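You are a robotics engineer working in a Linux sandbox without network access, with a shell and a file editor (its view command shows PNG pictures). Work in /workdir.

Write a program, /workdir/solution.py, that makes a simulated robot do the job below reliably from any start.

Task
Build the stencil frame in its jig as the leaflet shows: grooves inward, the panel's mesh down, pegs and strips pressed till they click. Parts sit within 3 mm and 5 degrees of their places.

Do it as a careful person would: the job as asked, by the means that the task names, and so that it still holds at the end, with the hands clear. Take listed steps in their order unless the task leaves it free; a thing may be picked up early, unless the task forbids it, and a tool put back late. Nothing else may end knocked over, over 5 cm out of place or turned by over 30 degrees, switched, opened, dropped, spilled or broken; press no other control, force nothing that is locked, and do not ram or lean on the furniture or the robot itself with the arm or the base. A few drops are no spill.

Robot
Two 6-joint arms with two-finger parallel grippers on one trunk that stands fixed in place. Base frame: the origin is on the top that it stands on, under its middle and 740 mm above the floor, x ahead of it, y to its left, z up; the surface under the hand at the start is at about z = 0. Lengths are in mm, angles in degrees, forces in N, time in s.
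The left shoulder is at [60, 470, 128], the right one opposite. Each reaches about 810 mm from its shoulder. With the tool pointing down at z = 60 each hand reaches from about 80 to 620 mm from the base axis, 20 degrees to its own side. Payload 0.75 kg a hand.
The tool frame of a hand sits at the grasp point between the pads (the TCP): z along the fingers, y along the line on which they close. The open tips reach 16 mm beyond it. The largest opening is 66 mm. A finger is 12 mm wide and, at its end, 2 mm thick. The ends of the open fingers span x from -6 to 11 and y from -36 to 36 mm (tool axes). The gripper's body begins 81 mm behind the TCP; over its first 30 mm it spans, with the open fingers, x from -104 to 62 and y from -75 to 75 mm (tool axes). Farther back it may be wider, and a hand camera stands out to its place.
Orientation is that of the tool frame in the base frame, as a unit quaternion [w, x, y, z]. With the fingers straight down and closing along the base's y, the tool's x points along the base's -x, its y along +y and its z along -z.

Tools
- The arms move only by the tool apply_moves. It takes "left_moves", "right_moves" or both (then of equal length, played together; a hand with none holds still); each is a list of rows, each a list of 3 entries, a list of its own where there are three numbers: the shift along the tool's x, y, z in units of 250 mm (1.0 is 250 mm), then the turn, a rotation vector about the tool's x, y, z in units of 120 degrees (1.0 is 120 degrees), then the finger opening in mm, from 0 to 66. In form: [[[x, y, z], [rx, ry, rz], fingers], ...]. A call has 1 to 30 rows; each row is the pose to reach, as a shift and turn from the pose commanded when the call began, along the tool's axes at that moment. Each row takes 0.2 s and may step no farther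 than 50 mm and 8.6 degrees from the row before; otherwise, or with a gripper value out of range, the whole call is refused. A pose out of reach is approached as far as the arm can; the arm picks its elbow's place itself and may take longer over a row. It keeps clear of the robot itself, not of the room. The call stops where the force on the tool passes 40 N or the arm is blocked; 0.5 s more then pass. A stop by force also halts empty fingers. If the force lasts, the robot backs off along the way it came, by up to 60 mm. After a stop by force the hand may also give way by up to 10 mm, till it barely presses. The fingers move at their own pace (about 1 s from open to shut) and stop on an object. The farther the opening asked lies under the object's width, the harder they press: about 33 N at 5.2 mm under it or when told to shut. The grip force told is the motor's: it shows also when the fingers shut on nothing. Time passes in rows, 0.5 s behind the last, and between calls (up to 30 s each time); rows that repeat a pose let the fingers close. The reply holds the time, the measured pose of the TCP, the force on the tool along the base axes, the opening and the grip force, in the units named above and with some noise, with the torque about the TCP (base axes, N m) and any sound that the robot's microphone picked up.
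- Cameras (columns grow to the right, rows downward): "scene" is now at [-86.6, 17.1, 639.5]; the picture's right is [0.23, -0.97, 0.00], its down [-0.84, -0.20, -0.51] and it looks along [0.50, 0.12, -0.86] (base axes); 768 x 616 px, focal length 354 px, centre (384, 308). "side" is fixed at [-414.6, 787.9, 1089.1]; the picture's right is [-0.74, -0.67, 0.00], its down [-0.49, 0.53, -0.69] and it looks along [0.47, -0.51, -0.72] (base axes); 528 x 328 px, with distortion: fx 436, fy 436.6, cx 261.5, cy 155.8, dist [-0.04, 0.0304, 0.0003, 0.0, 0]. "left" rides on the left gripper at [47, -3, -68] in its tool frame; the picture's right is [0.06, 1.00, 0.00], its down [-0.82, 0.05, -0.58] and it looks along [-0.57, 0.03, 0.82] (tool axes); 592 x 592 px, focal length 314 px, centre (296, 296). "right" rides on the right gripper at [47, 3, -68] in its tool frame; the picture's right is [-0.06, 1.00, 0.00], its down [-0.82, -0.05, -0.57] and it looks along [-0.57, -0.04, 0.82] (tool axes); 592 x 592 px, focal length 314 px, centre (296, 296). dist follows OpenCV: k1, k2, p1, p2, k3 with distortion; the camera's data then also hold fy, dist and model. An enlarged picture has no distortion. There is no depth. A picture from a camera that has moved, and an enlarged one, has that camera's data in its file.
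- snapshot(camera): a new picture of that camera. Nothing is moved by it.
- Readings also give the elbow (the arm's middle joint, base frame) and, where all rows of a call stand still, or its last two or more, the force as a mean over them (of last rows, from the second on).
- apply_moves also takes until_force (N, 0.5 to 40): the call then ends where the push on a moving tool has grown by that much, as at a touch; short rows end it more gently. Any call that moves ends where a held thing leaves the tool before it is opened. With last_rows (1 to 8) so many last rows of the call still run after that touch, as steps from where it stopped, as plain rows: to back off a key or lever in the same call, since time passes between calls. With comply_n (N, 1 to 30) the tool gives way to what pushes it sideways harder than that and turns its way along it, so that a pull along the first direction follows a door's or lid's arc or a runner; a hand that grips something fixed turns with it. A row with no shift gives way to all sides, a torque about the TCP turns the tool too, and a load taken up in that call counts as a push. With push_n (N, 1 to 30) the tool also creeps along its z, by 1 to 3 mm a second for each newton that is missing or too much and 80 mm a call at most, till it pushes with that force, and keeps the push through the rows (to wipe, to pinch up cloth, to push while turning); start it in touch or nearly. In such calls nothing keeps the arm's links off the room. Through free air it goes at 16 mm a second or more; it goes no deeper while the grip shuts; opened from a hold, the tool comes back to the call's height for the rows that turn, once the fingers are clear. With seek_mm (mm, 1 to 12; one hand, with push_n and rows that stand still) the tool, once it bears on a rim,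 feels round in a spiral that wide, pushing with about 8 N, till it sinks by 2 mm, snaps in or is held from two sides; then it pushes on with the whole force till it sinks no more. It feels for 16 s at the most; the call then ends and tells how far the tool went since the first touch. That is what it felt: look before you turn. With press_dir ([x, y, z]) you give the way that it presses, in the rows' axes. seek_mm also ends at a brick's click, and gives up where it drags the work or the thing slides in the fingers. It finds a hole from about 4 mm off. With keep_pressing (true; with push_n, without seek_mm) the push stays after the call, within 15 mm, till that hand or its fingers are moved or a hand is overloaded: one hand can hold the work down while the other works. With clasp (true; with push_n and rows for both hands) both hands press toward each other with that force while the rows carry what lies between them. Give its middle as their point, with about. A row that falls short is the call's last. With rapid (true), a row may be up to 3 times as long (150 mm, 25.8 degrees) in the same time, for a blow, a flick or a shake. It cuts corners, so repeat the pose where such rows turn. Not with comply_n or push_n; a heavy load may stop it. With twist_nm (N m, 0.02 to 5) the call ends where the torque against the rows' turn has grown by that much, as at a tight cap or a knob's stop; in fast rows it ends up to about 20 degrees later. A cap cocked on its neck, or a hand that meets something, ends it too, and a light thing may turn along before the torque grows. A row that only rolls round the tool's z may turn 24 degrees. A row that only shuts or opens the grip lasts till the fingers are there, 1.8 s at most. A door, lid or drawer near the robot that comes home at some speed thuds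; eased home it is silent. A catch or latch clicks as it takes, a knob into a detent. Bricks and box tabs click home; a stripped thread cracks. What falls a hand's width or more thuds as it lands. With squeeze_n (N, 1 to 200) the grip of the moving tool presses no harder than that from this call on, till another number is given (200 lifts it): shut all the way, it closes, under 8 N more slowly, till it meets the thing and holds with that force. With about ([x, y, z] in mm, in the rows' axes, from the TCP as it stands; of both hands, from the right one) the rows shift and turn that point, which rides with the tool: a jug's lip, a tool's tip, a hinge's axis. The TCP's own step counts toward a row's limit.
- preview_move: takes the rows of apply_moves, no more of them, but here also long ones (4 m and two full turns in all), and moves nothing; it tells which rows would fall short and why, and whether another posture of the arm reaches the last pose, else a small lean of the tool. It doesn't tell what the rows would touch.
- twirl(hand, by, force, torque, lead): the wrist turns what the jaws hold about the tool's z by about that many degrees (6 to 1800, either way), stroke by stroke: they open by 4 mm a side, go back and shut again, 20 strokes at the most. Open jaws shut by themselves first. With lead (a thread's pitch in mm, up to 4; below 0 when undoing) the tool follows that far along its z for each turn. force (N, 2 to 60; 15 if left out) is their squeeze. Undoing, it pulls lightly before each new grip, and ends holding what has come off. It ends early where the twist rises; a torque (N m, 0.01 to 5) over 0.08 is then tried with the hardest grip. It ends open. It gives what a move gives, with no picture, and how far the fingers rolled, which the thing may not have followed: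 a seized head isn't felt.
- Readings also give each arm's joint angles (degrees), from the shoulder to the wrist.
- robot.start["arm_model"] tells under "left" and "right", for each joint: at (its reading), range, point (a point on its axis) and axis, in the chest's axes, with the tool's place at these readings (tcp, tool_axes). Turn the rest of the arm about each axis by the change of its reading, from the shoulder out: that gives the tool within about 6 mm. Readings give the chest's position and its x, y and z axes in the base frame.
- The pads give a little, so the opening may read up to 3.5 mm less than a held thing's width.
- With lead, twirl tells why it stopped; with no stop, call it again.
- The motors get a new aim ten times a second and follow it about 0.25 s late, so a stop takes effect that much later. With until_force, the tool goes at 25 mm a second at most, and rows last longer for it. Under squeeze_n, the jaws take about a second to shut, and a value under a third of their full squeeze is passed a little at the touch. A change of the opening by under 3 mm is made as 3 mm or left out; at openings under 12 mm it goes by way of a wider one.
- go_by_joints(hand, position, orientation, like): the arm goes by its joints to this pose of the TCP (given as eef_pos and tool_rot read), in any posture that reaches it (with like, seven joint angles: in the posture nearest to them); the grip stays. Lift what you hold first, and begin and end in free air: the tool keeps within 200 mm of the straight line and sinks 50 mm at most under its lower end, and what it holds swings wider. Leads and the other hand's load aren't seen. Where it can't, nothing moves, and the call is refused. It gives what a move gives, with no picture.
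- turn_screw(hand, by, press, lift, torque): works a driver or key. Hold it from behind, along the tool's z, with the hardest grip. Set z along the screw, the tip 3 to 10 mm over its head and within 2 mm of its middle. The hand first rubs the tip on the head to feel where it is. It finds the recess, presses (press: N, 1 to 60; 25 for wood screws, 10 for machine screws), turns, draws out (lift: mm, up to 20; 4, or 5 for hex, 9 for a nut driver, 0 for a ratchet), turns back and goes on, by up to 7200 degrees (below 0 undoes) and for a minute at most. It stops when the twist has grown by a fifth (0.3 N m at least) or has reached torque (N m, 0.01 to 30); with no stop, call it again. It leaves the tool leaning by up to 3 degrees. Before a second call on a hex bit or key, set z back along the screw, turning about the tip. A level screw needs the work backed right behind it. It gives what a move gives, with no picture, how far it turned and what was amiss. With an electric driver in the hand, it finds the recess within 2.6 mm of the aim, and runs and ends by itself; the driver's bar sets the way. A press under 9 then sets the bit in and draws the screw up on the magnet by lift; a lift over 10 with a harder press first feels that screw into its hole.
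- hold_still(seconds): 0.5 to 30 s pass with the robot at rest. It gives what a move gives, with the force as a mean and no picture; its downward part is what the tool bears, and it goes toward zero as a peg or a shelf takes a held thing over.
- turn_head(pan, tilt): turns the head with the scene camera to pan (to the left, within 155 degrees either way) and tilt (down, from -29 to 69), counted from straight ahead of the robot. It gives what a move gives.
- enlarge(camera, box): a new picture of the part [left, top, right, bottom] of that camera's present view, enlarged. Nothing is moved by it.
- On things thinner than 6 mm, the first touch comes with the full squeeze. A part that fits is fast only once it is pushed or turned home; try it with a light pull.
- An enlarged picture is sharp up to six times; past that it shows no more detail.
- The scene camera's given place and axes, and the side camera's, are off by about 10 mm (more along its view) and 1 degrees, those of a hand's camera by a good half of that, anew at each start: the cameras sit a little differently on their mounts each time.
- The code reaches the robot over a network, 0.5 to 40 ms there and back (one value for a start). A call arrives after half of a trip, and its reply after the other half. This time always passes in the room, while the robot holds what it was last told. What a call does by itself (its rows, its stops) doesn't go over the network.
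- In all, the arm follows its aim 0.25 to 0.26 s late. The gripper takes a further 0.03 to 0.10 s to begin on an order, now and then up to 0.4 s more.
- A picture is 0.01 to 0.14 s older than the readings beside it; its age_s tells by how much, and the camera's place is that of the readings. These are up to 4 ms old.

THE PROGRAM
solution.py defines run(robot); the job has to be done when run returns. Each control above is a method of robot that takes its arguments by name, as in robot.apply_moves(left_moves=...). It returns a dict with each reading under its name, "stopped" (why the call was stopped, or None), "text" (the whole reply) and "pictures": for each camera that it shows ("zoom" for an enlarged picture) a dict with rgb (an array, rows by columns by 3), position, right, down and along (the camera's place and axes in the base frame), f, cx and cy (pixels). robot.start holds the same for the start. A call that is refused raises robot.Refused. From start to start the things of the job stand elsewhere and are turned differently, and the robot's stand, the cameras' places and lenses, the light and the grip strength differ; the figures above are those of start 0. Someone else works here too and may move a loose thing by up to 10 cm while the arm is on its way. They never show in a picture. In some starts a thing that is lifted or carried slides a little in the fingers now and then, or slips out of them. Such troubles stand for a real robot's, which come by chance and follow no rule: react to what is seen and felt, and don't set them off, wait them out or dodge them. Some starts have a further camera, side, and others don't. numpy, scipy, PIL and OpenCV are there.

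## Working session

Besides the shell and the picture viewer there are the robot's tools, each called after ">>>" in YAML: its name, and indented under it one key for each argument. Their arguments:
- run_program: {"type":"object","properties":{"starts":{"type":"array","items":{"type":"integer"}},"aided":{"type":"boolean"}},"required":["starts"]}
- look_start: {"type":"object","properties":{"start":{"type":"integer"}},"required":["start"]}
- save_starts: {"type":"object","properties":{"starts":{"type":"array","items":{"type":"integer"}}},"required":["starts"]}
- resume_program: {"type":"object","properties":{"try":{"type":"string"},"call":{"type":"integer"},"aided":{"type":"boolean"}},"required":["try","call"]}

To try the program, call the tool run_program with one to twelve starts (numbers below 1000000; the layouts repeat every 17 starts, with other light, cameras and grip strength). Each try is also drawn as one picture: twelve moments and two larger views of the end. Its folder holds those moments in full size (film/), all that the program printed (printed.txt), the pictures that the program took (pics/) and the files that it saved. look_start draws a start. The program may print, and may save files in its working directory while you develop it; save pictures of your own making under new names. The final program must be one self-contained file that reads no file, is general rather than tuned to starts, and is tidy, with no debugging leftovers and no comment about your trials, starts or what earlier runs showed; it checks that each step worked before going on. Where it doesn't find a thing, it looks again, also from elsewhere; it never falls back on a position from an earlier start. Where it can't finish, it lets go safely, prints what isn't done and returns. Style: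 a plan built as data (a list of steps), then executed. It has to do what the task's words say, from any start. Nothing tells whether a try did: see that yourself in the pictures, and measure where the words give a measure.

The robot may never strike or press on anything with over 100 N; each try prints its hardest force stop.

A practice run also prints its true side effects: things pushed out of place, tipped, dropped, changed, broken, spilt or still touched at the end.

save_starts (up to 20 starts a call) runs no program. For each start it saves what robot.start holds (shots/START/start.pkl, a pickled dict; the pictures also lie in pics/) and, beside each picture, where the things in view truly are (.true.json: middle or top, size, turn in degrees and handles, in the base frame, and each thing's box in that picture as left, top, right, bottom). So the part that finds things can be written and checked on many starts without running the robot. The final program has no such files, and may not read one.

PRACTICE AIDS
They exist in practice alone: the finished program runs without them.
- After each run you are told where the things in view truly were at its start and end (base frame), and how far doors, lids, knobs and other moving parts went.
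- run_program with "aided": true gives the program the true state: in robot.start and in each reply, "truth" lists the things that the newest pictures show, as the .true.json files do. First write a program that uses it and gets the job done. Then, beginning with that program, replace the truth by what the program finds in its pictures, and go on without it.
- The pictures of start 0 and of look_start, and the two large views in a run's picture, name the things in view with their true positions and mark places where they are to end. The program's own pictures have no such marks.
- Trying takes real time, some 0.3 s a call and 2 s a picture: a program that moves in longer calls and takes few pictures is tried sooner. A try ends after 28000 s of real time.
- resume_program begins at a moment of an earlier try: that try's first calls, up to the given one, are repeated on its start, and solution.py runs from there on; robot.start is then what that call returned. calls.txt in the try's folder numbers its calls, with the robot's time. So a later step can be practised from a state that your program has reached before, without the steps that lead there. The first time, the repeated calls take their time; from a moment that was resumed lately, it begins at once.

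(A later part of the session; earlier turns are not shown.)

```bash
cd /workdir && cat src/n_watch.py src/l_cell.py
```

```text
# ---------------------------------------------------------------- close looks with the hands' cameras

CAMERA_DOUBT = (0.6, 0.6, 0.6, 0.15, 0.15, 0.15)
IN_FINGERS = np.array([3, 0.5, 3, 3, 8, 1.5])       # how far a part may be from where it is thought to be held
ON_ITS_OWN = np.array([2, 2, 3, 4, 4, 3])           # the same for one that has been let go
CLEARLY_SEEN = {'long bar': 0.65, 'short bar': 0.65, 'panel': 0.65, 'strip': 0.65, 'peg': 0.6}


def bars_in_jig(cell, but=None):
    return [p for p in cell.seated() if p is not but and p.kind in BARS]


def place_of(cell, kind, index, makers=None):
    """A place, moved along with the bars that make it."""
    at = PLACES[kind][index]
    bars = [p for p in bars_in_jig(cell) if p.kind in (makers or MADE_BY[kind])]
    if kind in SMALL:
        bars = [min(bars, key=lambda p: p.shape.distance(carry(inverse(p.pose), at[None, :3, 3]))[0])]
    steps = np.array([gap(at, bar.pose @ inverse(PLACES[bar.kind][bar.place]) @ at) for bar in bars] or [np.zeros(6)])
    step = steps.mean(0) * (1, 1, 0, 0, 0, 1)
    if kind == 'short bar':
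        step[5] = -math.degrees((steps[0, 0] - steps[1, 0]) / (bars[0].pose[1, 3] - bars[1].pose[1, 3]))
    return nudged(at, step)


class Look:
    """Pictures of one part by one or both hands, fitted together with the jig and the bars in it."""

    def __init__(self, cell, part, hands, zoom=1):
        self.part, self.hands = part, hands
        self.views = [hand.picture(zoom if i else 1) for i, hand in enumerate(hands)]
        for hand, view in zip(hands, self.views):
            view.hiding += [(shape, inverse(view.camera) @ at, 2.0) for shape, at in cell.other(hand).gripper()]
        by_jig = np.abs(hands[0].tool[:2, 3]).max() < 170 and hands[0].tool[2, 3] < 125
        self.marks = [CORNERS, JIG] if by_jig else []
        self.bars = bars_in_jig(cell, part) if by_jig else []
        self.others = [p.body for p in cell.lying(part) if p not in self.bars and norm(p.pose[:2, 3]) < 300]

    def arrange(self, x, guess, pivot, held):
        """The poses of the part, the cameras and the bars for some parameters."""
        count = 6 + 6 * len(self.views)
        cameras = [nudged(view.camera, step) for view, step in zip(self.views, x[6:count].reshape(-1, 6))]
        at = pivot @ nudged(ORIGIN, x[:6]) @ inverse(pivot) @ guess
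        bars = [nudged(bar.pose, np.array([a, b, 0, 0, 0, c])) for bar, (a, b, c) in zip(self.bars, x[count:].reshape(-1, 3))]
        return cameras[0] @ inverse(self.views[0].camera) @ at if held else at, cameras, bars

    def fit(self, guess, pivot, doubt, reach, held):
        """The share of the part's edges that are found near a guess, and the poses that go with it."""
        def layout(x):
            at, cameras, bars = self.arrange(x, guess, pivot, held)
            things = [(self.part.shape, at)] + [(b.shape, p) for b, p in zip(self.bars, bars)] + [(s, ORIGIN) for s in self.marks]
            entries = []
            for view, eye in zip(self.views, inverse(np.array(cameras))):
                seen = [(shape, eye @ p, 0.5) for shape, p in things + self.others]
                entries += [(view, *seen[i][:2], seen[:i] + seen[i + 1:] + view.hiding) for i in range(len(things))]
            return entries

        x, _, traces = solve(layout, np.r_[doubt, CAMERA_DOUBT * len(self.views), (0.7, 0.7, 0.4) * len(self.bars)], reach)
        own = traces[::len(traces) // len(self.views)]
        say('    fit', x[:6], [(t.count, round(support([t]), 2)) for t in own], 'cam', np.abs(x[6:9]).max(), show(traces))
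        return (support(own) * min(1, sum(t.count for t in own) / 30), *self.arrange(x, guess, pivot, held))

    def best(self, guesses, pivot, doubt, held):
        """Tries guesses till one fits well, and keeps what the best of them tells. Gives its score."""
        fits = []
        for guess, reach in guesses:
            fits.append(self.fit(guess, pivot, doubt, reach, held))
            if fits[-1][0] > CLEARLY_SEEN[self.part.kind]:
                break
        score, at, cameras, bars = max(fits, key=lambda fit: fit[0])
        self.frames = {hand: view.camera @ inverse(camera) for hand, view, camera in zip(self.hands, self.views, cameras)}
        if score > SURE[self.part.kind] * 0.8:
            self.part.pose = at
            for bar, moved in zip(self.bars, bars):
                bar.pose = moved
        return score


def watch_held(cell, hand, helper=None, grips=(), zoom=1):
    """Measures how a part lies in the fingers. Gives, for each hand, the move from true poses to those to send it to."""
    part = hand.held
    look = Look(cell, part, [hand] + [helper] * bool(helper), zoom)
    pivot = hand.tool @ pose(at=PINCH)
    guesses = [(hand.tool @ inverse(grip), 2.5) for grip in (hand.grip, *grips)]
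    guesses += [(pivot @ pose(rot_y(angle)) @ inverse(pivot) @ guesses[0][0], 6) for angle in (0, 14, -14, 30, -30)]
    if look.best(guesses, pivot, IN_FINGERS, True) <= SURE[part.kind] * 0.8:
        raise Trouble(f'the {part.kind} is not in the fingers as it should be')
    hand.grip = inverse(look.frames[hand] @ part.pose) @ hand.tool
    return look.frames


def watch_seated(cell, part, hands):
    """Measures where a part has come to lie in the frame."""
    guesses = [(part.pose, 2.5), (part.pose, 6), (shifted(part.pose, 6 * UP), 8)]
    if Look(cell, part, hands).best(guesses, part.pose, ON_ITS_OWN, False) <= SURE[part.kind] * 0.8:
        raise Trouble(f'the {part.kind} is not to be seen in its place')


def watch_lying(cell, hand, part):
    """Measures from close by where a loose part lies."""
    view, bodies, ground = hand.picture(), cell.bodies(part), cell.ground(part)
    cell.sight(hand, [view], 2.5)
    seen = rated(part.kind, part.pose, [view], bodies, 4, ground)
    if seen.score < 0.75 and part.kind != 'panel':
        others = outline_guesses(view, part.kind, part.pose[:3, 3], bodies) if part.kind in SMALL else rolled(part.pose)
        seen = best_of(part.kind, [seen.pose] + others, [view], bodies, ground)
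    seen = or_freely(seen, part.pose, [view], bodies, 4)
    say('    lying', part.kind, gap(part.pose, seen.pose), seen.score, show(fit_pose(part.shape, seen.pose, [view], bodies, .3, [.01] * 6)[1]))
    if seen.score < SURE[part.kind] or any(seen.overlaps(p) for p in cell.lying(part)):
        cell.parts.remove(part)
        cell.phantoms.append(part)
        raise Trouble(f'a {part.kind} is no longer where it was')
    part.pose = min(seen.pose @ alike(part.kind), key=lambda at: norm(gap(at, part.pose)[3:]))


def viewpoint(cell, helper, hand, posture, point):
    """A posture from which one hand's camera sees, from the side, a point under the other hand; or None."""
    rng, count = np.random.default_rng(3), 3000
    cameras = np.tile(ORIGIN, (count, 1, 1))
    cameras[:, :3, :3] = (rotations(2, rng.uniform(0, 360, count)) @ rotations(1, rng.uniform(115, 150, count))
                          @ rotations(2, rng.uniform(0, 360, count)))
    sight, reach, tool = cameras[:, :3, 2], rng.uniform(150, 330, count), hand.arm.tool(posture)
    cameras[:, :3, 3] = point - sight * reach[:, None]
    postures = helper.arm.joints(cameras @ inverse(helper.arm.mount))
    own = unit(point - (tool @ hand.arm.mount)[:3, 3])
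    costs = reach / 90 + 4 * (sight @ own) ** 2 - 1.5 * sight[:, 2] + np.where(joint_room(postures) > 8, 0, np.inf)
    order = np.argsort(costs + np.abs(postures - helper.q).max(1) / 150)[:min(np.isfinite(costs).sum(), 300)]
    shapes = [shape for shape, _ in hand.gripper()]
    bodies = [(shape, tool @ back(way)) for shape in shapes for way in (-10, STAND_BACK)] + [(hand.held.shape, tool @ inverse(hand.grip))]
    order = order[(cell.room().for_travel(helper, postures[order], bodies) > 28) & (arms_apart(helper, postures[order], hand, posture) > 140)]
    marks = carry(inverse(tool), point + np.array([(x, y, z) for x in (-4, 4) for y in (-4, 4) for z in (-5, 6)]))
    for i in order:
        if hand.held.kind not in SMALL or not any(shape.hides(marks, carry(inverse(tool), cameras[i, :3, 3]), 1).any() for shape in shapes):
            return postures[i]
    return None
# ---------------------------------------------------------------- the robot and what it knows

IN_ITS_PLACE = {False: (3, 3, 0.2, 0.2, 0.2, 2), True: (1, 1, 4, 2, 2, 1)}      # how far off a large and a small part may be


class Cell:
    """Both hands, the head camera and all that is known about the table."""

    def __init__(self, robot):
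        self.robot = robot
        self.hands = [Hand(robot, name) for name in ('left', 'right')]
        self.parts = []
        self.phantoms = []          # parts that were not found again from close by
        self.mishaps = []           # where things went wrong
        self.base = None            # the poses of the robot's base and of its head camera in the jig's frame
        self.head = None
        self.calibrated = []
        self.inspected = False
        self.rng = np.random.default_rng(1)

    def other(self, hand):
        return self.hands[hand is self.hands[0]]

    # -- what is where

    def lying(self, but=None):
        return [p for p in self.parts if p is not but and all(p is not h.held for h in self.hands)]

    def loose(self, kind=None):
        return [p for p in self.lying() if p.place is None and kind in (None, p.kind)]

    def seated(self, kind=None):
        return [p for p in self.parts if p.place is not None and kind in (None, p.kind)]

    def fast(self, part):
        """Whether a part has clicked, or is held by one that has."""
        return part.place is not None and any(p.home and (p is part or part.kind not in SMALL and part.touches(p, 3)) for p in self.parts)

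    def unseat(self, part):
        """Counts a part as loose again, and with it those that rest on it."""
        for above in self.seated():
            if ORDER.index(above.kind) > ORDER.index(part.kind) and above.touches(part, 3) and not self.fast(above):
                self.unseat(above)
        part.place = None

    def bodies(self, but=None):
        return self.scenery + [p.body for p in self.lying(but)]

    def room(self, but=None):
        return Room(self.fixed.plus(p.body for p in self.lying(but)), self.posts)

    def ground(self, but=None):
        """What loose parts may lie on."""
        bodies = [p.body for p in self.lying(but) if p.place is not None or p.kind not in SMALL]
        return Terrain().plus(self.station + bodies).grown(-3)

    def mishaps_near(self, part):
        return sum(norm(point - part.pose[:3, 3]) < 20 for point in self.mishaps)

    # -- getting about

    @staticmethod
    def parked(hand):
        return hand.nominal.joints(pose(rot_z(15 * hand.side) @ DOWN, (311, 537 * hand.side, 300)))

    def beside(self, hand):
        """The other hand's gripper and load."""
        other = self.other(hand)
        return other.gripper() + ([(other.held.shape, other.tool @ inverse(other.grip))] if other.held else [])

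    def travel(self, hand, goal, rest=0):
        """Takes a hand to a posture, clear of the table, the other hand and its load; higher if it meets something."""
        if joint_room(goal) < -3:
            raise Trouble(f'the {hand.name} arm cannot reach there')
        detours = [hand.nominal.joints(pose(rot_z(-50 * hand.side) @ DOWN, (280, 230 * hand.side, 280))), self.parked(hand)]
        for least_lift in (0, 35, 70):
            hand.make_sure()
            rows = route(hand, goal, self.room(), self.beside(hand), detours, least_lift)
            if rows is None:
                break
            if hand.follow(rows, rest) and np.abs(hand.q - goal).max() < 4:
                return hand.make_sure()
            hand.sure = False
        raise Trouble(f'the {hand.name} arm found no clear way')

    def park(self, hand):
        if np.abs(hand.q - self.parked(hand)).max() > 4:
            self.travel(hand, self.parked(hand))

    def outlooks(self, hand, marks, nearest, farthest, upward=0.0):
        """Postures, well over the table, whose camera has one of some marks in the middle of its view or so far up in it."""
        room, reach = self.room(), self.rng.uniform(nearest, farthest, 1500)
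        tools = np.array([pose(turn(np.r_[self.rng.normal(0, 24, 2), 0]) @ rot_z(self.rng.uniform(0, 360)) @ DOWN) for _ in reach])
        cameras = tools @ hand.arm.mount
        sight = cameras[:, :3, :3] @ unit((0, -upward, 1))
        tools = shifted(tools, self.rng.choice(marks, len(reach)) - cameras[:, :3, 3] - sight * reach[:, None])
        postures = hand.arm.joints(tools)
        good = np.flatnonzero((joint_room(postures) > 8) & (sight[:, 2] < -0.6))
        good = good[(room.for_fingers(tools[good], WIDE, 45) > 55) & (room.for_arm(hand.arm, postures[good], WIDE).min(0) > 65)
                    & (room.wider(45).clearance(carry(tools[good], PALM_SKIN)) > 40)]
        return postures[good], reach[good], -sight[good, 2]

    # -- looking over the table

    def head_picture(self):
        """An enlarged picture of the part of the head camera's view that shows the table."""
        low, high = np.clip([self.table_pixels.min(0), self.table_pixels.max(0)], 0, self.head_size)
        counts = np.ceil((high - low) / self.head_size * 3.6).astype(int)
        tile = np.ceil(self.head_size * ((high - low + 4 * counts) / counts / self.head_size).max())
        xs, ys = (np.linspace(a, b - side, n).clip(0, size - side) for a, b, side, n, size in zip(low, high, tile, counts, self.head_size))
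        boxes = [np.r_[x, y, (x, y) + tile].astype(int).tolist() for y in ys for x in xs]
        return stitched([self.robot.enlarge(camera='scene', box=box)['pictures']['zoom'] for box in boxes])

    def head_view(self):
        for hand in self.hands:
            self.park(hand)
        view = View(self.head_picture(), self.head, tint=self.head_tint)
        self.follow_jig(view)
        return view

    def stand(self, base, board, table):
        """Takes note of where the robot, the board and the table's backdrop stand in the jig's frame."""
        self.station = STATION[:2] + [(RACKS, board), (BOARD, board)]
        self.scenery = self.station[:3] + [(BACKDROP, table), (PEDESTALS, base)]
        self.fixed = Terrain().plus(self.station)
        self.posts = [(BACKDROP, table), (POLE, base)] + [(KEEP_OUT, base @ pose(at=SHOULDER * (1, h.side, 0))) for h in self.hands]
        for hand in self.hands:
            hand.arm = Arm(hand.side, base, hand.arm.errors)
        self.base, self.board, self.table = base, board, table

    def follow_jig(self, view):
        """The jig can slide on the board, and the board on the table; in the jig's frame, all else then moves."""
        jig, board, parts = self.station[:2], self.station[2:], [p.body for p in self.lying()]
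        move, board_move = inverse(slid(view, jig, board + parts)), slid(view, board, jig + parts)
        for part in self.loose():
            if not JIG.covers(part.pose[:3, 3]):
                on_board = BOARD.covers(carry(inverse(self.board), part.pose[:3, 3]))
                part.pose = move @ (board_move if on_board else ORIGIN) @ part.pose
        view.camera = self.head = move @ self.head
        self.stand(move @ self.base, move @ board_move @ self.board, move @ self.table)
        for hand in self.calibrated:
            hand.sightings = [(q, move @ camera, covariance) for q, camera, covariance in hand.sightings]
            hand.arm = calibrated(hand.arm, hand.sightings)

    def find_jig(self):
        """Takes the arms out of the view, and finds the jig and the parts."""
        for hand in self.hands:
            hand.anchor(self.parked(hand))
        for pan, tilt in ((0, 52), (0, 44), (20, 52), (-20, 52)):
            self.robot.turn_head(pan=pan, tilt=tilt)
            whole = View(self.robot.snapshot(camera='scene')['pictures']['scene'])
            self.head_size = whole.size
            self.table_pixels = whole.pixels([(x, y, 20) for x, y in ((40, 430), (200, 660), (750, 660)) for y in (y, -y)])
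            picture = self.head_picture()
            station = find_station(picture)
            if station:
                break
        else:
            raise Trouble('the jig is not to be seen')
        base, camera = station
        self.head_tint = colour_cast([View(picture, camera)])
        self.head = fit_camera(View(picture, camera, tint=self.head_tint), STATION, [], 1.5)[0]
        self.stand(base, ORIGIN, ORIGIN)
        self.survey(View(picture, self.head, tint=self.head_tint))

    def still_there(self, part, view):
        """Whether a view shows a part where it is thought to be."""
        bodies = self.bodies(part)
        if part.place is None:
            again = or_freely(rated(part.kind, part.pose, [view], bodies, 2, self.ground(part)), part.pose, [view], bodies, 2)
        else:
            again = rated(part.kind, part.pose, [view], bodies, 2, sigma=IN_ITS_PLACE[part.kind in SMALL])
        say('    there', part.kind, part.place, again.score, gap(part.pose, again.pose))
        return again.score > 0.8 * SURE[part.kind] and norm(gap(again.pose, part.pose)[:3]) < 5.5

    def open_places(self, kind):
        """The places for a kind of part that are empty and ready for it."""
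        ready = all(len(self.seated(k)) == KIT[k] for k in MADE_BY[kind])
        return [i for i in range(KIT[kind]) if ready and all(p.place != i for p in self.seated(kind))]

    def take_in(self, part):
        """Adds a part that has been found; as seated, if it lies in a place."""
        for index, turned in itertools.product(self.open_places(part.kind), alike(part.kind)):
            place = PLACES[part.kind][index] @ turned
            aside, height = off_place(part.shape, part.pose, place)
            if part.pose[2, 2] > 0.996 and (aside < 4.5 and height < 10 if part.kind in SMALL else aside < 2.5 and height < 3.5):
                part.place = index
                part.pose = nudged(place, gap(place, part.pose) * ((0, 0, 1, 0, 0, 0) if part.kind in SMALL else (1, 1, 0, 0, 0, 1)))
                break
        self.parts.append(part)

    def survey(self, view):
        """Keeps the parts that a view of the whole table still shows, and seeks the others in it."""
        for part in [p for p in self.parts if not self.fast(p) and not self.still_there(p, view)]:
            self.unseat(part)
            self.parts.remove(part)
        for kinds in (BARS + ('panel',), ('strip',), ('peg',)):
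            for kind, index in [(k, i) for k in kinds if k in SMALL for i in self.open_places(k)]:
                part = rated(kind, shifted(PLACES[kind][index], 3 * UP), [view], self.bodies(), 3, sigma=IN_ITS_PLACE[True])
                if part.score > 0.45 and sum(p.kind == kind for p in self.parts) < KIT[kind] and not any(map(part.overlaps, self.parts)):
                    self.take_in(part)
            for part in sorted(search(view, kinds, self.parts, self.ground(), self.scenery, self.phantoms), key=lambda p: ORDER.index(p.kind)):
                self.take_in(part)
        say('  survey', len(self.seated()), [(p.kind, p.pose[:3, 3].round().astype(int).tolist(), round(float(p.score), 2)) for p in self.loose()])

    def look_around(self, kind):
        """Seeks a part with the hands' cameras, from over every stretch of the table; first where something last went wrong."""
        spots = carry(self.base, [(x, y, 10) for x in (110, 270, 430, 590) for y in np.linspace(-550, 550, 7)])
        last = self.mishaps[-1] if self.mishaps else np.zeros(3)
        for spot in spots[np.argsort(norm(spots - last, axis=1))]:
            hand = min(self.hands, key=lambda h: norm(h.arm.foot[:3, 3] - spot))
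            postures, _, steepness = self.outlooks(hand, [spot], 230, 290, 0.4)
            if len(postures):
                self.park(self.other(hand))
                hand.asked = WIDE
                self.travel(hand, postures[np.argmin(np.abs(postures - hand.q).max(1) / 400 - steepness)], 3)
                view = hand.picture()
                self.sight(hand, [view], 3)
                self.parts += search(view, [kind], self.parts, self.ground(), self.scenery)
                say('  around', spot, len(self.loose(kind)))
                if self.loose(kind):
                    return
        raise Trouble(f'a {kind} is nowhere to be seen')

    # -- calibration

    def calibration_postures(self, hand, count):
        """Postures, as unlike each other as can be, from which the camera sees the jig; the first from afar."""
        marks = np.array([(0, 0, 30), (-hand.side * 110, 70, 30), (-hand.side * 110, -70, 30), (hand.side * 90, 0, 30)])
        postures, reach, steepness = self.outlooks(hand, marks, 190, 340)
        chosen, spread = [postures[np.argmax(reach + 400 * steepness)]], np.array([20, 20, 30, 35, 25, 70])
        while len(chosen) < count:
            chosen.append(postures[norm((postures[:, None] - chosen) / spread, axis=2).min(1).argmax()])
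        ordered = [chosen.pop(0)]
        while chosen:
            ordered.append(chosen.pop(np.abs(chosen - ordered[-1]).max(1).argmin()))
        return ordered

    def sight(self, hand, views, reach):
        """Adds what some views show of the station to the hand's calibration, and corrects the views by it."""
        for view in views:
            camera, covariance, traces = fit_camera(view, self.station, [p.body for p in self.lying()], reach)
            if support(traces) > 0.42 and sum(t.count for t in traces) > 40:
                hand.sightings.append((view.posture, camera, covariance))
        if hand.sightings:
            hand.arm = calibrated(hand.arm, hand.sightings)
        for view in views:
            view.camera = hand.arm.tool(view.posture) @ hand.arm.mount

    def calibrate(self, hand):
        """Measures how an arm and its camera are really built."""
        views, hand.sightings = [], []
        for q in self.calibration_postures(hand, 9):
            self.travel(hand, q)
            views.append(hand.picture())
        for reach in (8, 6, 4, 2):
            for view in views if len(hand.sightings) < 5 else ():
                view.camera = aimed(view)
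            hand.sightings = []
            self.sight(hand, views, reach)
            say('  calibrated', hand.name, len(hand.sightings))
        if len(hand.sightings) < 6:
            hand.arm = Arm(hand.side, self.base)
            raise Trouble(f'the {hand.name} camera cannot make out the jig')
        hand.tint = colour_cast(views)
        self.calibrated.append(hand)
        self.park(hand)
```

```bash
cd /workdir && cat src/o_skill.py src/p_job.py
```

```text
# ---------------------------------------------------------------- picking, passing, seating and pressing

ENTRY = {'long bar': 9, 'short bar': 10, 'peg': 18, 'panel': 15, 'strip': 9}     # height over its place at which a part goes in
SLACK = {'long bar': (0.7, 0.7, 1.5, 0.8, 0.8, 0.35), 'short bar': (0.5, 0.5, 1.5, 0.7, 0.7, 0.4),
         'peg': (0.6, 0.6, 1.8, 2.5, 2.5, 8), 'panel': (0.6, 0.6, 1.8, 0.9, 0.9, 0.35), 'strip': (0.5, 0.5, 1.6, 1.5, 1.5, 0.8)}
REACHING = (1.0, 1.0, 1.0, 2.5, 2.5, 2.5)
LAYING = (0.33, 0.33, 1.0, 0.6, 0.6, 0.16)
NUDGES = np.array([(0, 0, 0), (0, 0, 0), (0, 0, 0), (0.6, 0.6, 0), (-0.6, -0.6, 0), (0.6, -0.6, 0), (-0.6, 0.6, 0), (0, 0, 0)])
FORCES = (5, 9, 13, 17, 21, 25, 29, 33)


def reach_for(hand, goal):
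    """Brings the open fingers round a part, along their length."""
    if hand.slide(goal @ back(18), 15):
        hand.settle(goal @ back(18), PINCH, np.multiply(REACHING, (1.3, 1.3, 3, 1, 1, 1)), 3)
    left = hand.settle(goal, PINCH, REACHING, 4) if hand.sure and hand.slide(goal, 7, 1) else math.inf
    say('    reach', left, gap(goal @ pose(at=PINCH), hand.tool @ pose(at=PINCH)))
    if left > 3:
        raise Trouble('something is in the way of the fingers')


def close_on(hand, part, hold):
    hand.set_fingers(0, 2)
    say('    close', hold.width, hand.opening, hand.reply[hand.name + '_grasp_force'])
    if not max(hold.width - 5, 1) < hand.opening < hold.width + 3:
        hand.set_fingers(hold.opening)
        raise Trouble(f'the fingers missed a {part.kind}')
    hand.held, hand.width = part, hand.opening


def centred(hand, at, hold):
    """The grip on a part that was at a pose, once the pads have drawn it into line between them."""
    step = gap(ORIGIN, inverse(at @ hold.grip @ pose(at=PINCH)) @ hand.tool @ pose(at=PINCH)) * (1, 0, 1, 0, 1, 0)
    return hold.grip @ pose(at=PINCH) @ nudged(ORIGIN, step) @ pose(at=-PINCH)


def wring_out(hand, middle):
    """Draws a standing peg out of its seat, turning it to and fro: it may sit so tight that it would lift the board."""
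    start, risen = hand.tool, 0

    def turned(angles, heights):
        return hand.arm.joints(np.array([pose(rot_z(a), middle + h * UP) @ pose(at=-middle) @ start for a, h in zip(angles, heights)]))

    angles = np.arange(-60, 61, 5)
    angles = angles[joint_room(turned(angles, 0 * angles + 8)) > 1]
    ends = [0] + [angles.min(initial=0), angles.max(initial=0)] * 6
    for first, last in zip(ends, ends[1:]):
        steps = np.linspace(0, 1, abs(last - first) // 7 + 2)[1:]
        hand.follow(turned(first + steps * (last - first), risen + steps * 2))
        risen = min(risen + 2, hand.tool[2, 3] - start[2, 3] + 3)
        say('    wring', last, risen, hand.tool[2, 3] - start[2, 3], hand.reply[hand.name + '_ft_force'], hand.opening)
        if risen > 13:
            break
    hand.follow(turned(np.linspace(last, 0, 10), np.linspace(risen, risen + 3, 10)))


def pick_up(cell, part, onward):
    """Takes a loose part and lifts it. Gives the hand that holds it."""
    for _ in range(4):
        hold = plan_pick(cell, part, onward)
        hand = hold.hand
        cell.park(cell.other(hand))
        hand.asked = float(hold.opening)
        cell.travel(hand, hand.arm.joints(hold.at @ hold.grip @ back(STAND_BACK)), 3)
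        before = [at for at, _ in attitudes(cell, part)]
        watch_lying(cell, hand, part)
        now = [at for at, _ in attitudes(cell, part)]
        if len(now) == len(before):
            at = now[np.argmin([norm(b - hold.at) for b in before])]
            costs, openings = standing(hand, np.array([at @ hold.grip]), np.array([hold.width]), cell.room(part))
            if np.isfinite(costs[0]) and norm(gap(at, hold.at) / (6, 6, 6, 10, 10, 10)) < 1:
                break
    else:
        raise Trouble(f'a {part.kind} cannot be made out')
    hand.asked = float(openings[0])
    reach_for(hand, at @ hold.grip)
    grip, as_it_lay = centred(hand, at, hold), inverse(part.pose) @ hand.tool
    close_on(hand, part, hold)
    hand.grip = grip
    if part.kind == 'peg' and part.pose[2, 2] > 0.95:
        wring_out(hand, part.pose[:3, 3])
    hand.slide(shifted(hand.tool, 30 * UP), 10, 2)
    watch_held(cell, hand, grips=[as_it_lay] if part.kind == 'strip' else [])
    return hand


def hand_over(cell, giver, hold):
    """Passes a part to the other hand, unless a close look shows that the two grips don't go together."""
    part, taker = giver.held, hold.hand
    cell.park(taker)
    cell.travel(giver, giver.arm.joints(hold.at @ giver.grip))
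    taker.asked = float(hold.opening)
    cell.travel(taker, taker.arm.joints(giver.tool @ inverse(giver.grip) @ hold.grip @ back(STAND_BACK)), 3)
    at = watch_held(cell, giver, taker)[taker] @ part.pose
    if not np.isfinite(passing(giver.grip, giver.width, hold.grip[None], [hold.width], 1.0)[0]):
        return
    reach_for(taker, at @ hold.grip)
    grip = centred(taker, at, hold)
    close_on(taker, part, hold)
    taker.grip, giver.held = grip, None
    giver.set_fingers(giver.width + TAKING_ROOM + 2, 1)
    giver.slide(giver.tool @ back(STAND_BACK), 14, 2)
    watch_held(cell, taker, giver)


def set_down(cell, hand):
    """Lays the part in a hand on a bare spot of the table."""
    tool, opening = resting_place(cell, hand)
    say('  set down', hand.held.kind, (tool @ inverse(hand.grip))[:3, 3], (tool @ inverse(hand.grip))[2, :3])
    cell.park(cell.other(hand))
    cell.travel(hand, hand.arm.joints(shifted(tool, 35 * UP)))
    hand.slide(tool, 6, 1)
    let_go(hand, opening)


def let_go(hand, opening):
    hand.held.pose, hand.held = hand.tool @ inverse(hand.grip), None
    hand.set_fingers(opening, 1)
    hand.slide(hand.tool @ back(STAND_BACK), 12, 3)


def height_over(hand, place):
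    """How far the part in a hand is above a place."""
    return (hand.tool @ inverse(hand.grip))[2, 3] - place[2, 3]


def foot_of(hand):
    """The middle of the held part's underside, in the tool's axes."""
    return carry(inverse(hand.grip), hand.held.shape.low * Z)


def enter(hand, place):
    """Lines a part up just over its place and lowers it gently. Gives how deep it went in."""
    kind, foot = hand.held.kind, foot_of(hand)
    q = hand.arm.joints(shifted(place, (ENTRY[kind] - 0.5) * UP) @ hand.grip)
    down = np.array([0, -1 / hand.arm.slopes(q, foot)[2, 1], 0, 0, 0, 0])      # the shoulder alone lowers it most exactly
    hover = hand.arm.tool(q - 3.5 * down)
    hand.slide(hover, 6)
    left = hand.settle(hover, foot, SLACK[kind])
    say('    hover', left, gap(hover @ pose(at=foot), hand.tool @ pose(at=foot)))
    hand.ease(down * (height_over(hand, place) - ENTRY[kind] + 5), 4)
    say('    enter', height_over(hand, place) - ENTRY[kind], gap(place, hand.tool @ inverse(hand.grip)), carry(hand.tool, foot)[:2] - place[:2, 3])
    return ENTRY[kind] - height_over(hand, place)


def push_in(hand, place):
    """Pushes a peg or a strip in as far as the fingers may go. Tells whether it went."""
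    kind, foot = hand.held.kind, foot_of(hand)
    if kind == 'peg':       # bring its tip over the lower bar's hole
        over = shifted(place, 11.5 * UP) @ hand.grip
        hand.slide(over, 3)
        left = hand.settle(over, foot, SLACK[kind], 5)
        say('    lower', left, gap(over @ pose(at=foot), hand.tool @ pose(at=foot)))
    lowest = place[2, 3] + hand.held.shape.low[2] + LET_GO[kind] + 1
    tool = shifted(place, min(height_over(hand, place), 8) * UP) @ hand.grip
    return carry(hand.tool, foot)[2] < lowest or hand.bear_down(tool, foot, FORCES[:6], lowest) < lowest or hand.clicked


def seat(cell, hand, index, turned, opening):
    """Puts the part in a hand into a place and lets it go."""
    part, helper, kind = hand.held, cell.other(hand), hand.held.kind
    over = shifted(place_of(cell, kind, index) @ turned, (ENTRY[kind] + 7) * UP)
    cell.park(helper)
    cell.travel(hand, hand.arm.joints(shifted(over, 18 * UP) @ hand.grip))
    hand.slide(over @ hand.grip, 10, 3)
    helper.asked, hand.clicked = WIDE, False
    view = viewpoint(cell, helper, hand, hand.q, over[:3, 3] + (part.shape.low[2] - 1) * UP)
    watchers = [hand] + [helper] * (view is not None)
    if view is not None:
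        cell.travel(helper, view, 3)

    def aim():
        """Looks, and gives the place as the hand has to be sent to it, by the upper and by the lower bar."""
        frame = watch_held(cell, *watchers, zoom=2 if kind in SMALL else 1)[hand]
        return [frame @ place_of(cell, kind, index, makers) @ turned for makers in (None, ('long bar',) if kind == 'peg' else None)]

    def level_in(place):
        """Whether all of the part has gone in; one end may hang on the rim while the other turns in the fingers."""
        say('    level', off_place(part.shape, hand.tool @ inverse(hand.grip), place)[1] - LET_GO[kind])
        return off_place(part.shape, hand.tool @ inverse(hand.grip), place)[1] < LET_GO[kind] + 4.5

    for nudge in NUDGES:
        place, lower = aim()
        depth = enter(hand, shifted(place, nudge))
        blocked = not hand.sure
        if kind in SMALL:
            say('    holes', (lower - place)[:2, 3])
            if depth > (2.5 if kind == 'peg' else 0.5) and push_in(hand, shifted(lower, nudge)):
                if kind == 'peg' or hand.clicked or level_in(aim()[0]):
                    break
        elif depth > 2.5:
            hand.slide(shifted(place, (LET_GO[kind] + 0.7) * UP) @ hand.grip, 4, 3)
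            place = aim()[0]
            if level_in(place):
                place = shifted(place, LET_GO[kind] * UP)
                left = hand.settle(place @ hand.grip, foot_of(hand), np.multiply(LAYING, 2 if kind == 'panel' else 1), 14)
                say('    lay', left, gap(place, hand.tool @ inverse(hand.grip)))
                break
        hand.slide(shifted(hand.tool, (over[2, 3] - (hand.tool @ inverse(hand.grip))[2, 3]) * UP), 5, 3)
        if blocked:
            raise Trouble(f'something is in the way of a {kind}')
        hand.make_sure()
    else:
        raise Trouble(f'a {kind} will not go in')
    left_at = LET_GO[kind] if kind in SMALL and not hand.clicked else 0
    part.place, part.home = index, hand.clicked and kind in SMALL
    try:
        let_go(hand, opening)
    finally:
        part.pose = shifted(place_of(cell, kind, index) @ turned, left_at * UP)
    if kind not in SMALL:
        check_seated(cell, part, part.pose, watchers)


def check_seated(cell, part, place, watchers):
    """Counts a bar or the panel as loose again unless it lies flat and well enough for what follows."""
    watch_seated(cell, part, watchers)
    aside, height = off_place(part.shape, part.pose, place)
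    say('    seated', aside, height, gap(place, part.pose))
    if height > (3.5 if part.kind == 'panel' else 2.5) or aside > (3.5 if part.kind == 'panel' else 1.2 + 0.3 * part.tries):
        part.tries += 1
        cell.unseat(part)
    else:
        part.pose = nudged(place, gap(place, part.pose) * (1, 1, 0, 0, 0, 1))


def bring(cell, part):
    """Takes a part that is in a hand to a free place, from hand to hand if need be."""
    for _ in range(6):
        hand = next(h for h in cell.hands if h.held)
        room, turns = cell.room(), alike(part.kind)
        ways = seating(cell, part.kind, hand, turns @ hand.grip, np.full(len(turns), hand.width), room)
        cost, index, k = min(((costs.min(), index, costs.argmin()) for index, (costs, _) in ways.items()), default=(np.inf, 0, 0))
        start = Hold(hand, hand.grip, hand.width, None, None)
        total, holds = chain_of_holds(part.kind, [(0, cost, start)], finishing(cell, part.kind, room), cell.hands, room)
        say('  plan', hand.name, cost, total, index, holds and [(h.hand.name, float(h.width), round(angle_between(h.grip[:3, 2], -UP))) for h in holds])
        if holds is None:
            break
        if len(holds) == 1:
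            return seat(cell, hand, index, turns[k], ways[index][1][k])
        hand_over(cell, hand, holds[1])
    raise Trouble(f'a {part.kind} cannot be brought to its place')


def fit_part(cell, kind):
    """Fetches a part of a kind and seats it, or else clears away one that is in the way."""
    if not cell.loose(kind):
        cell.survey(cell.head_view())
    if not cell.loose(kind):
        cell.look_around(kind)
    part = next_part(cell, kind)
    origin = part.pose[:3, 3]
    try:
        hand = pick_up(cell, part, part.kind == kind)
    except Trouble:
        cell.mishaps.append(origin)
        raise
    if part.kind == kind:
        bring(cell, part)
    else:
        set_down(cell, hand)


def pressing_pose(cell, point, noise):
    """The hand, and the pose of its tool, that can best press down on a point with shut fingers."""
    tools = np.array([pose(turn(rot_z(way) @ X * lean) @ rot_z(yaw) @ DOWN) for yaw in range(0, 360, 30)
                      for lean in range(0, 41, 10) for way in range(0, 360 if lean else 1, 30)])
    ends = carry(tools, [(x, y, 16) for x in (-1.45, 8.45) for y in (-2.1, 2.1)])
    lowest = ends[..., 2] < ends[..., 2].min(1, keepdims=True) + 0.4
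    tools = shifted(tools, point - (ends * lowest[..., None]).sum(1) / lowest.sum(1, keepdims=True))
    room, ways = cell.room(), []
    for hand in cell.hands:
        costs = standing(hand, shifted(tools, 9 * UP), np.zeros(len(tools)), room)[0] + 8 * (1 + tools[:, 2, 2])
        costs += np.nan_to_num(np.abs(hand.arm.joints(tools) - hand.q).max(1)) / 100 + cell.rng.uniform(0, noise)
        ways.append((costs.min(), hand, tools[costs.argmin()]))
    cost, hand, tool = min(ways, key=lambda way: way[0])
    if not np.isfinite(cost):
        raise Trouble('neither hand can press there')
    return hand, tool


def press_part(cell, kind):
    """Presses a peg or a strip down till it clicks."""
    part = next(p for p in cell.seated(kind) if not p.home)
    along = (0, 14, -14)[part.tries % 3] * (kind == 'strip')
    top = carry(part.pose, (along, 0, part.shape.high[2]))
    home = PLACES[kind][part.place][2, 3] + part.shape.high[2]
    hand, tool = pressing_pose(cell, top, 3 * part.tries)
    tip = carry(inverse(tool), top)
    cell.park(cell.other(hand))
    hand.asked, hand.clicked = 0.0, False
    cell.travel(hand, hand.arm.joints(shifted(tool, 25 * UP)))
    hand.slide(shifted(tool, 4 * UP), 10)
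    hand.settle(shifted(tool, 4 * UP), tip, (1, 1, 2, 4, 4, 8), 4)
    proud = hand.bear_down(tool, tip, FORCES, home - 4) - home
    say('    pressed', hand.clicked, proud)
    part.pose = shifted(part.pose, (home - top[2] + (0 if hand.clicked else max(proud, 0))) * UP)
    part.tries += 1
    part.home = hand.clicked or part.tries > 2 and proud < (2 if kind == 'strip' else 1.3)
    hand.slide(shifted(hand.tool, 25 * UP), 12)
    if not part.home:
        if part.tries > 2:
            part.place, part.tries = None, 0
        raise Trouble(f'a {kind} has not clicked')
# ---------------------------------------------------------------- the job

Step = collections.namedtuple('Step', 'name action done')
PATIENCE = 9        # how often a step is begun before the job is given up


def free_hands(cell):
    """After a trouble: empties both hands and takes them out of the way."""
    for hand in cell.hands:
        part, hand.held = hand.held, None
        if part:
            hand.set_fingers(0, 4)
            if hand.opening > 2:
                hand.held, hand.width = part, hand.opening
            else:
                cell.parts.remove(part)
                cell.mishaps.append(hand.tool[:3, 3] * (1, 1, 0))
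    for hand in sorted(cell.hands, key=lambda h: h.held is not None):
        if hand.held:
            with contextlib.suppress(Trouble):
                watch_held(cell, hand)
            set_down(cell, hand)
        elif cell.room().for_travel(hand, hand.q[None], cell.beside(hand))[0] < 15:
            path = hand.line(hand.tool @ back(STAND_BACK), 12)
            hand.follow([hand.q] + list(itertools.takewhile(lambda q: joint_room(q) > -3, path)))
        cell.park(hand)


def inspect(cell):
    """With both hands clear, looks whether everything is still in its place."""
    view = cell.head_view()
    for part in cell.parts:
        if not cell.still_there(part, view):
            print(f'A {part.kind} cannot be made out in its place.')
    cell.inspected = True


def build_plan(cell):
    """The steps in the leaflet's order, each with the test of whether it is done."""
    plan = [Step('find the jig and the parts', cell.find_jig, lambda: cell.base is not None)]
    plan += [Step(f'calibrate the {hand.name} arm', functools.partial(cell.calibrate, hand), lambda h=hand: h in cell.calibrated)
             for hand in cell.hands]
    for kind, count in KIT.items():
        for number in range(1, count + 1):
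            plan.append(Step(f'seat {kind} {number}', functools.partial(fit_part, cell, kind),
                             lambda k=kind, n=number: len(cell.seated(k)) >= n))
            if kind in SMALL:
                plan.append(Step(f'press {kind} {number} till it clicks', functools.partial(press_part, cell, kind),
                                 lambda k=kind, n=number: sum(p.home for p in cell.seated(k)) >= n))
    return plan + [Step('clear the hands and look the frame over', functools.partial(inspect, cell), lambda: cell.inspected)]


def execute(cell, plan):
    """Always does the first step that isn't done; after a trouble it first frees the hands and looks again."""
    begun, troubled = collections.Counter(), False
    while (step := next((s for s in plan if not s.done()), None)) and begun[step] < PATIENCE:
        try:
            if troubled:
                free_hands(cell)
                cell.survey(cell.head_view())
                troubled = False
            else:
                say('STEP', step.name, cell.robot.n, cell.robot.clock)
                begun[step] += 1
                step.action()
        except Exception as trouble:
            print(f'{step.name}: {trouble}')
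            say('TROUBLE', step.name, trouble, cell.robot.n, blame(trouble))
            begun[step] += troubled
            troubled = cell.base is not None


def run(robot):
    cell = Cell(robot)
    plan = build_plan(cell)
    execute(cell, plan)
    undone = [step.name for step in plan if not step.done()]
    for _ in range(3 if undone and cell.base is not None else 0):
        with contextlib.suppress(Trouble, robot.Refused):
            free_hands(cell)
            break
    print('Not done: ' + '; '.join(undone) if undone else 'The frame is built.')
```

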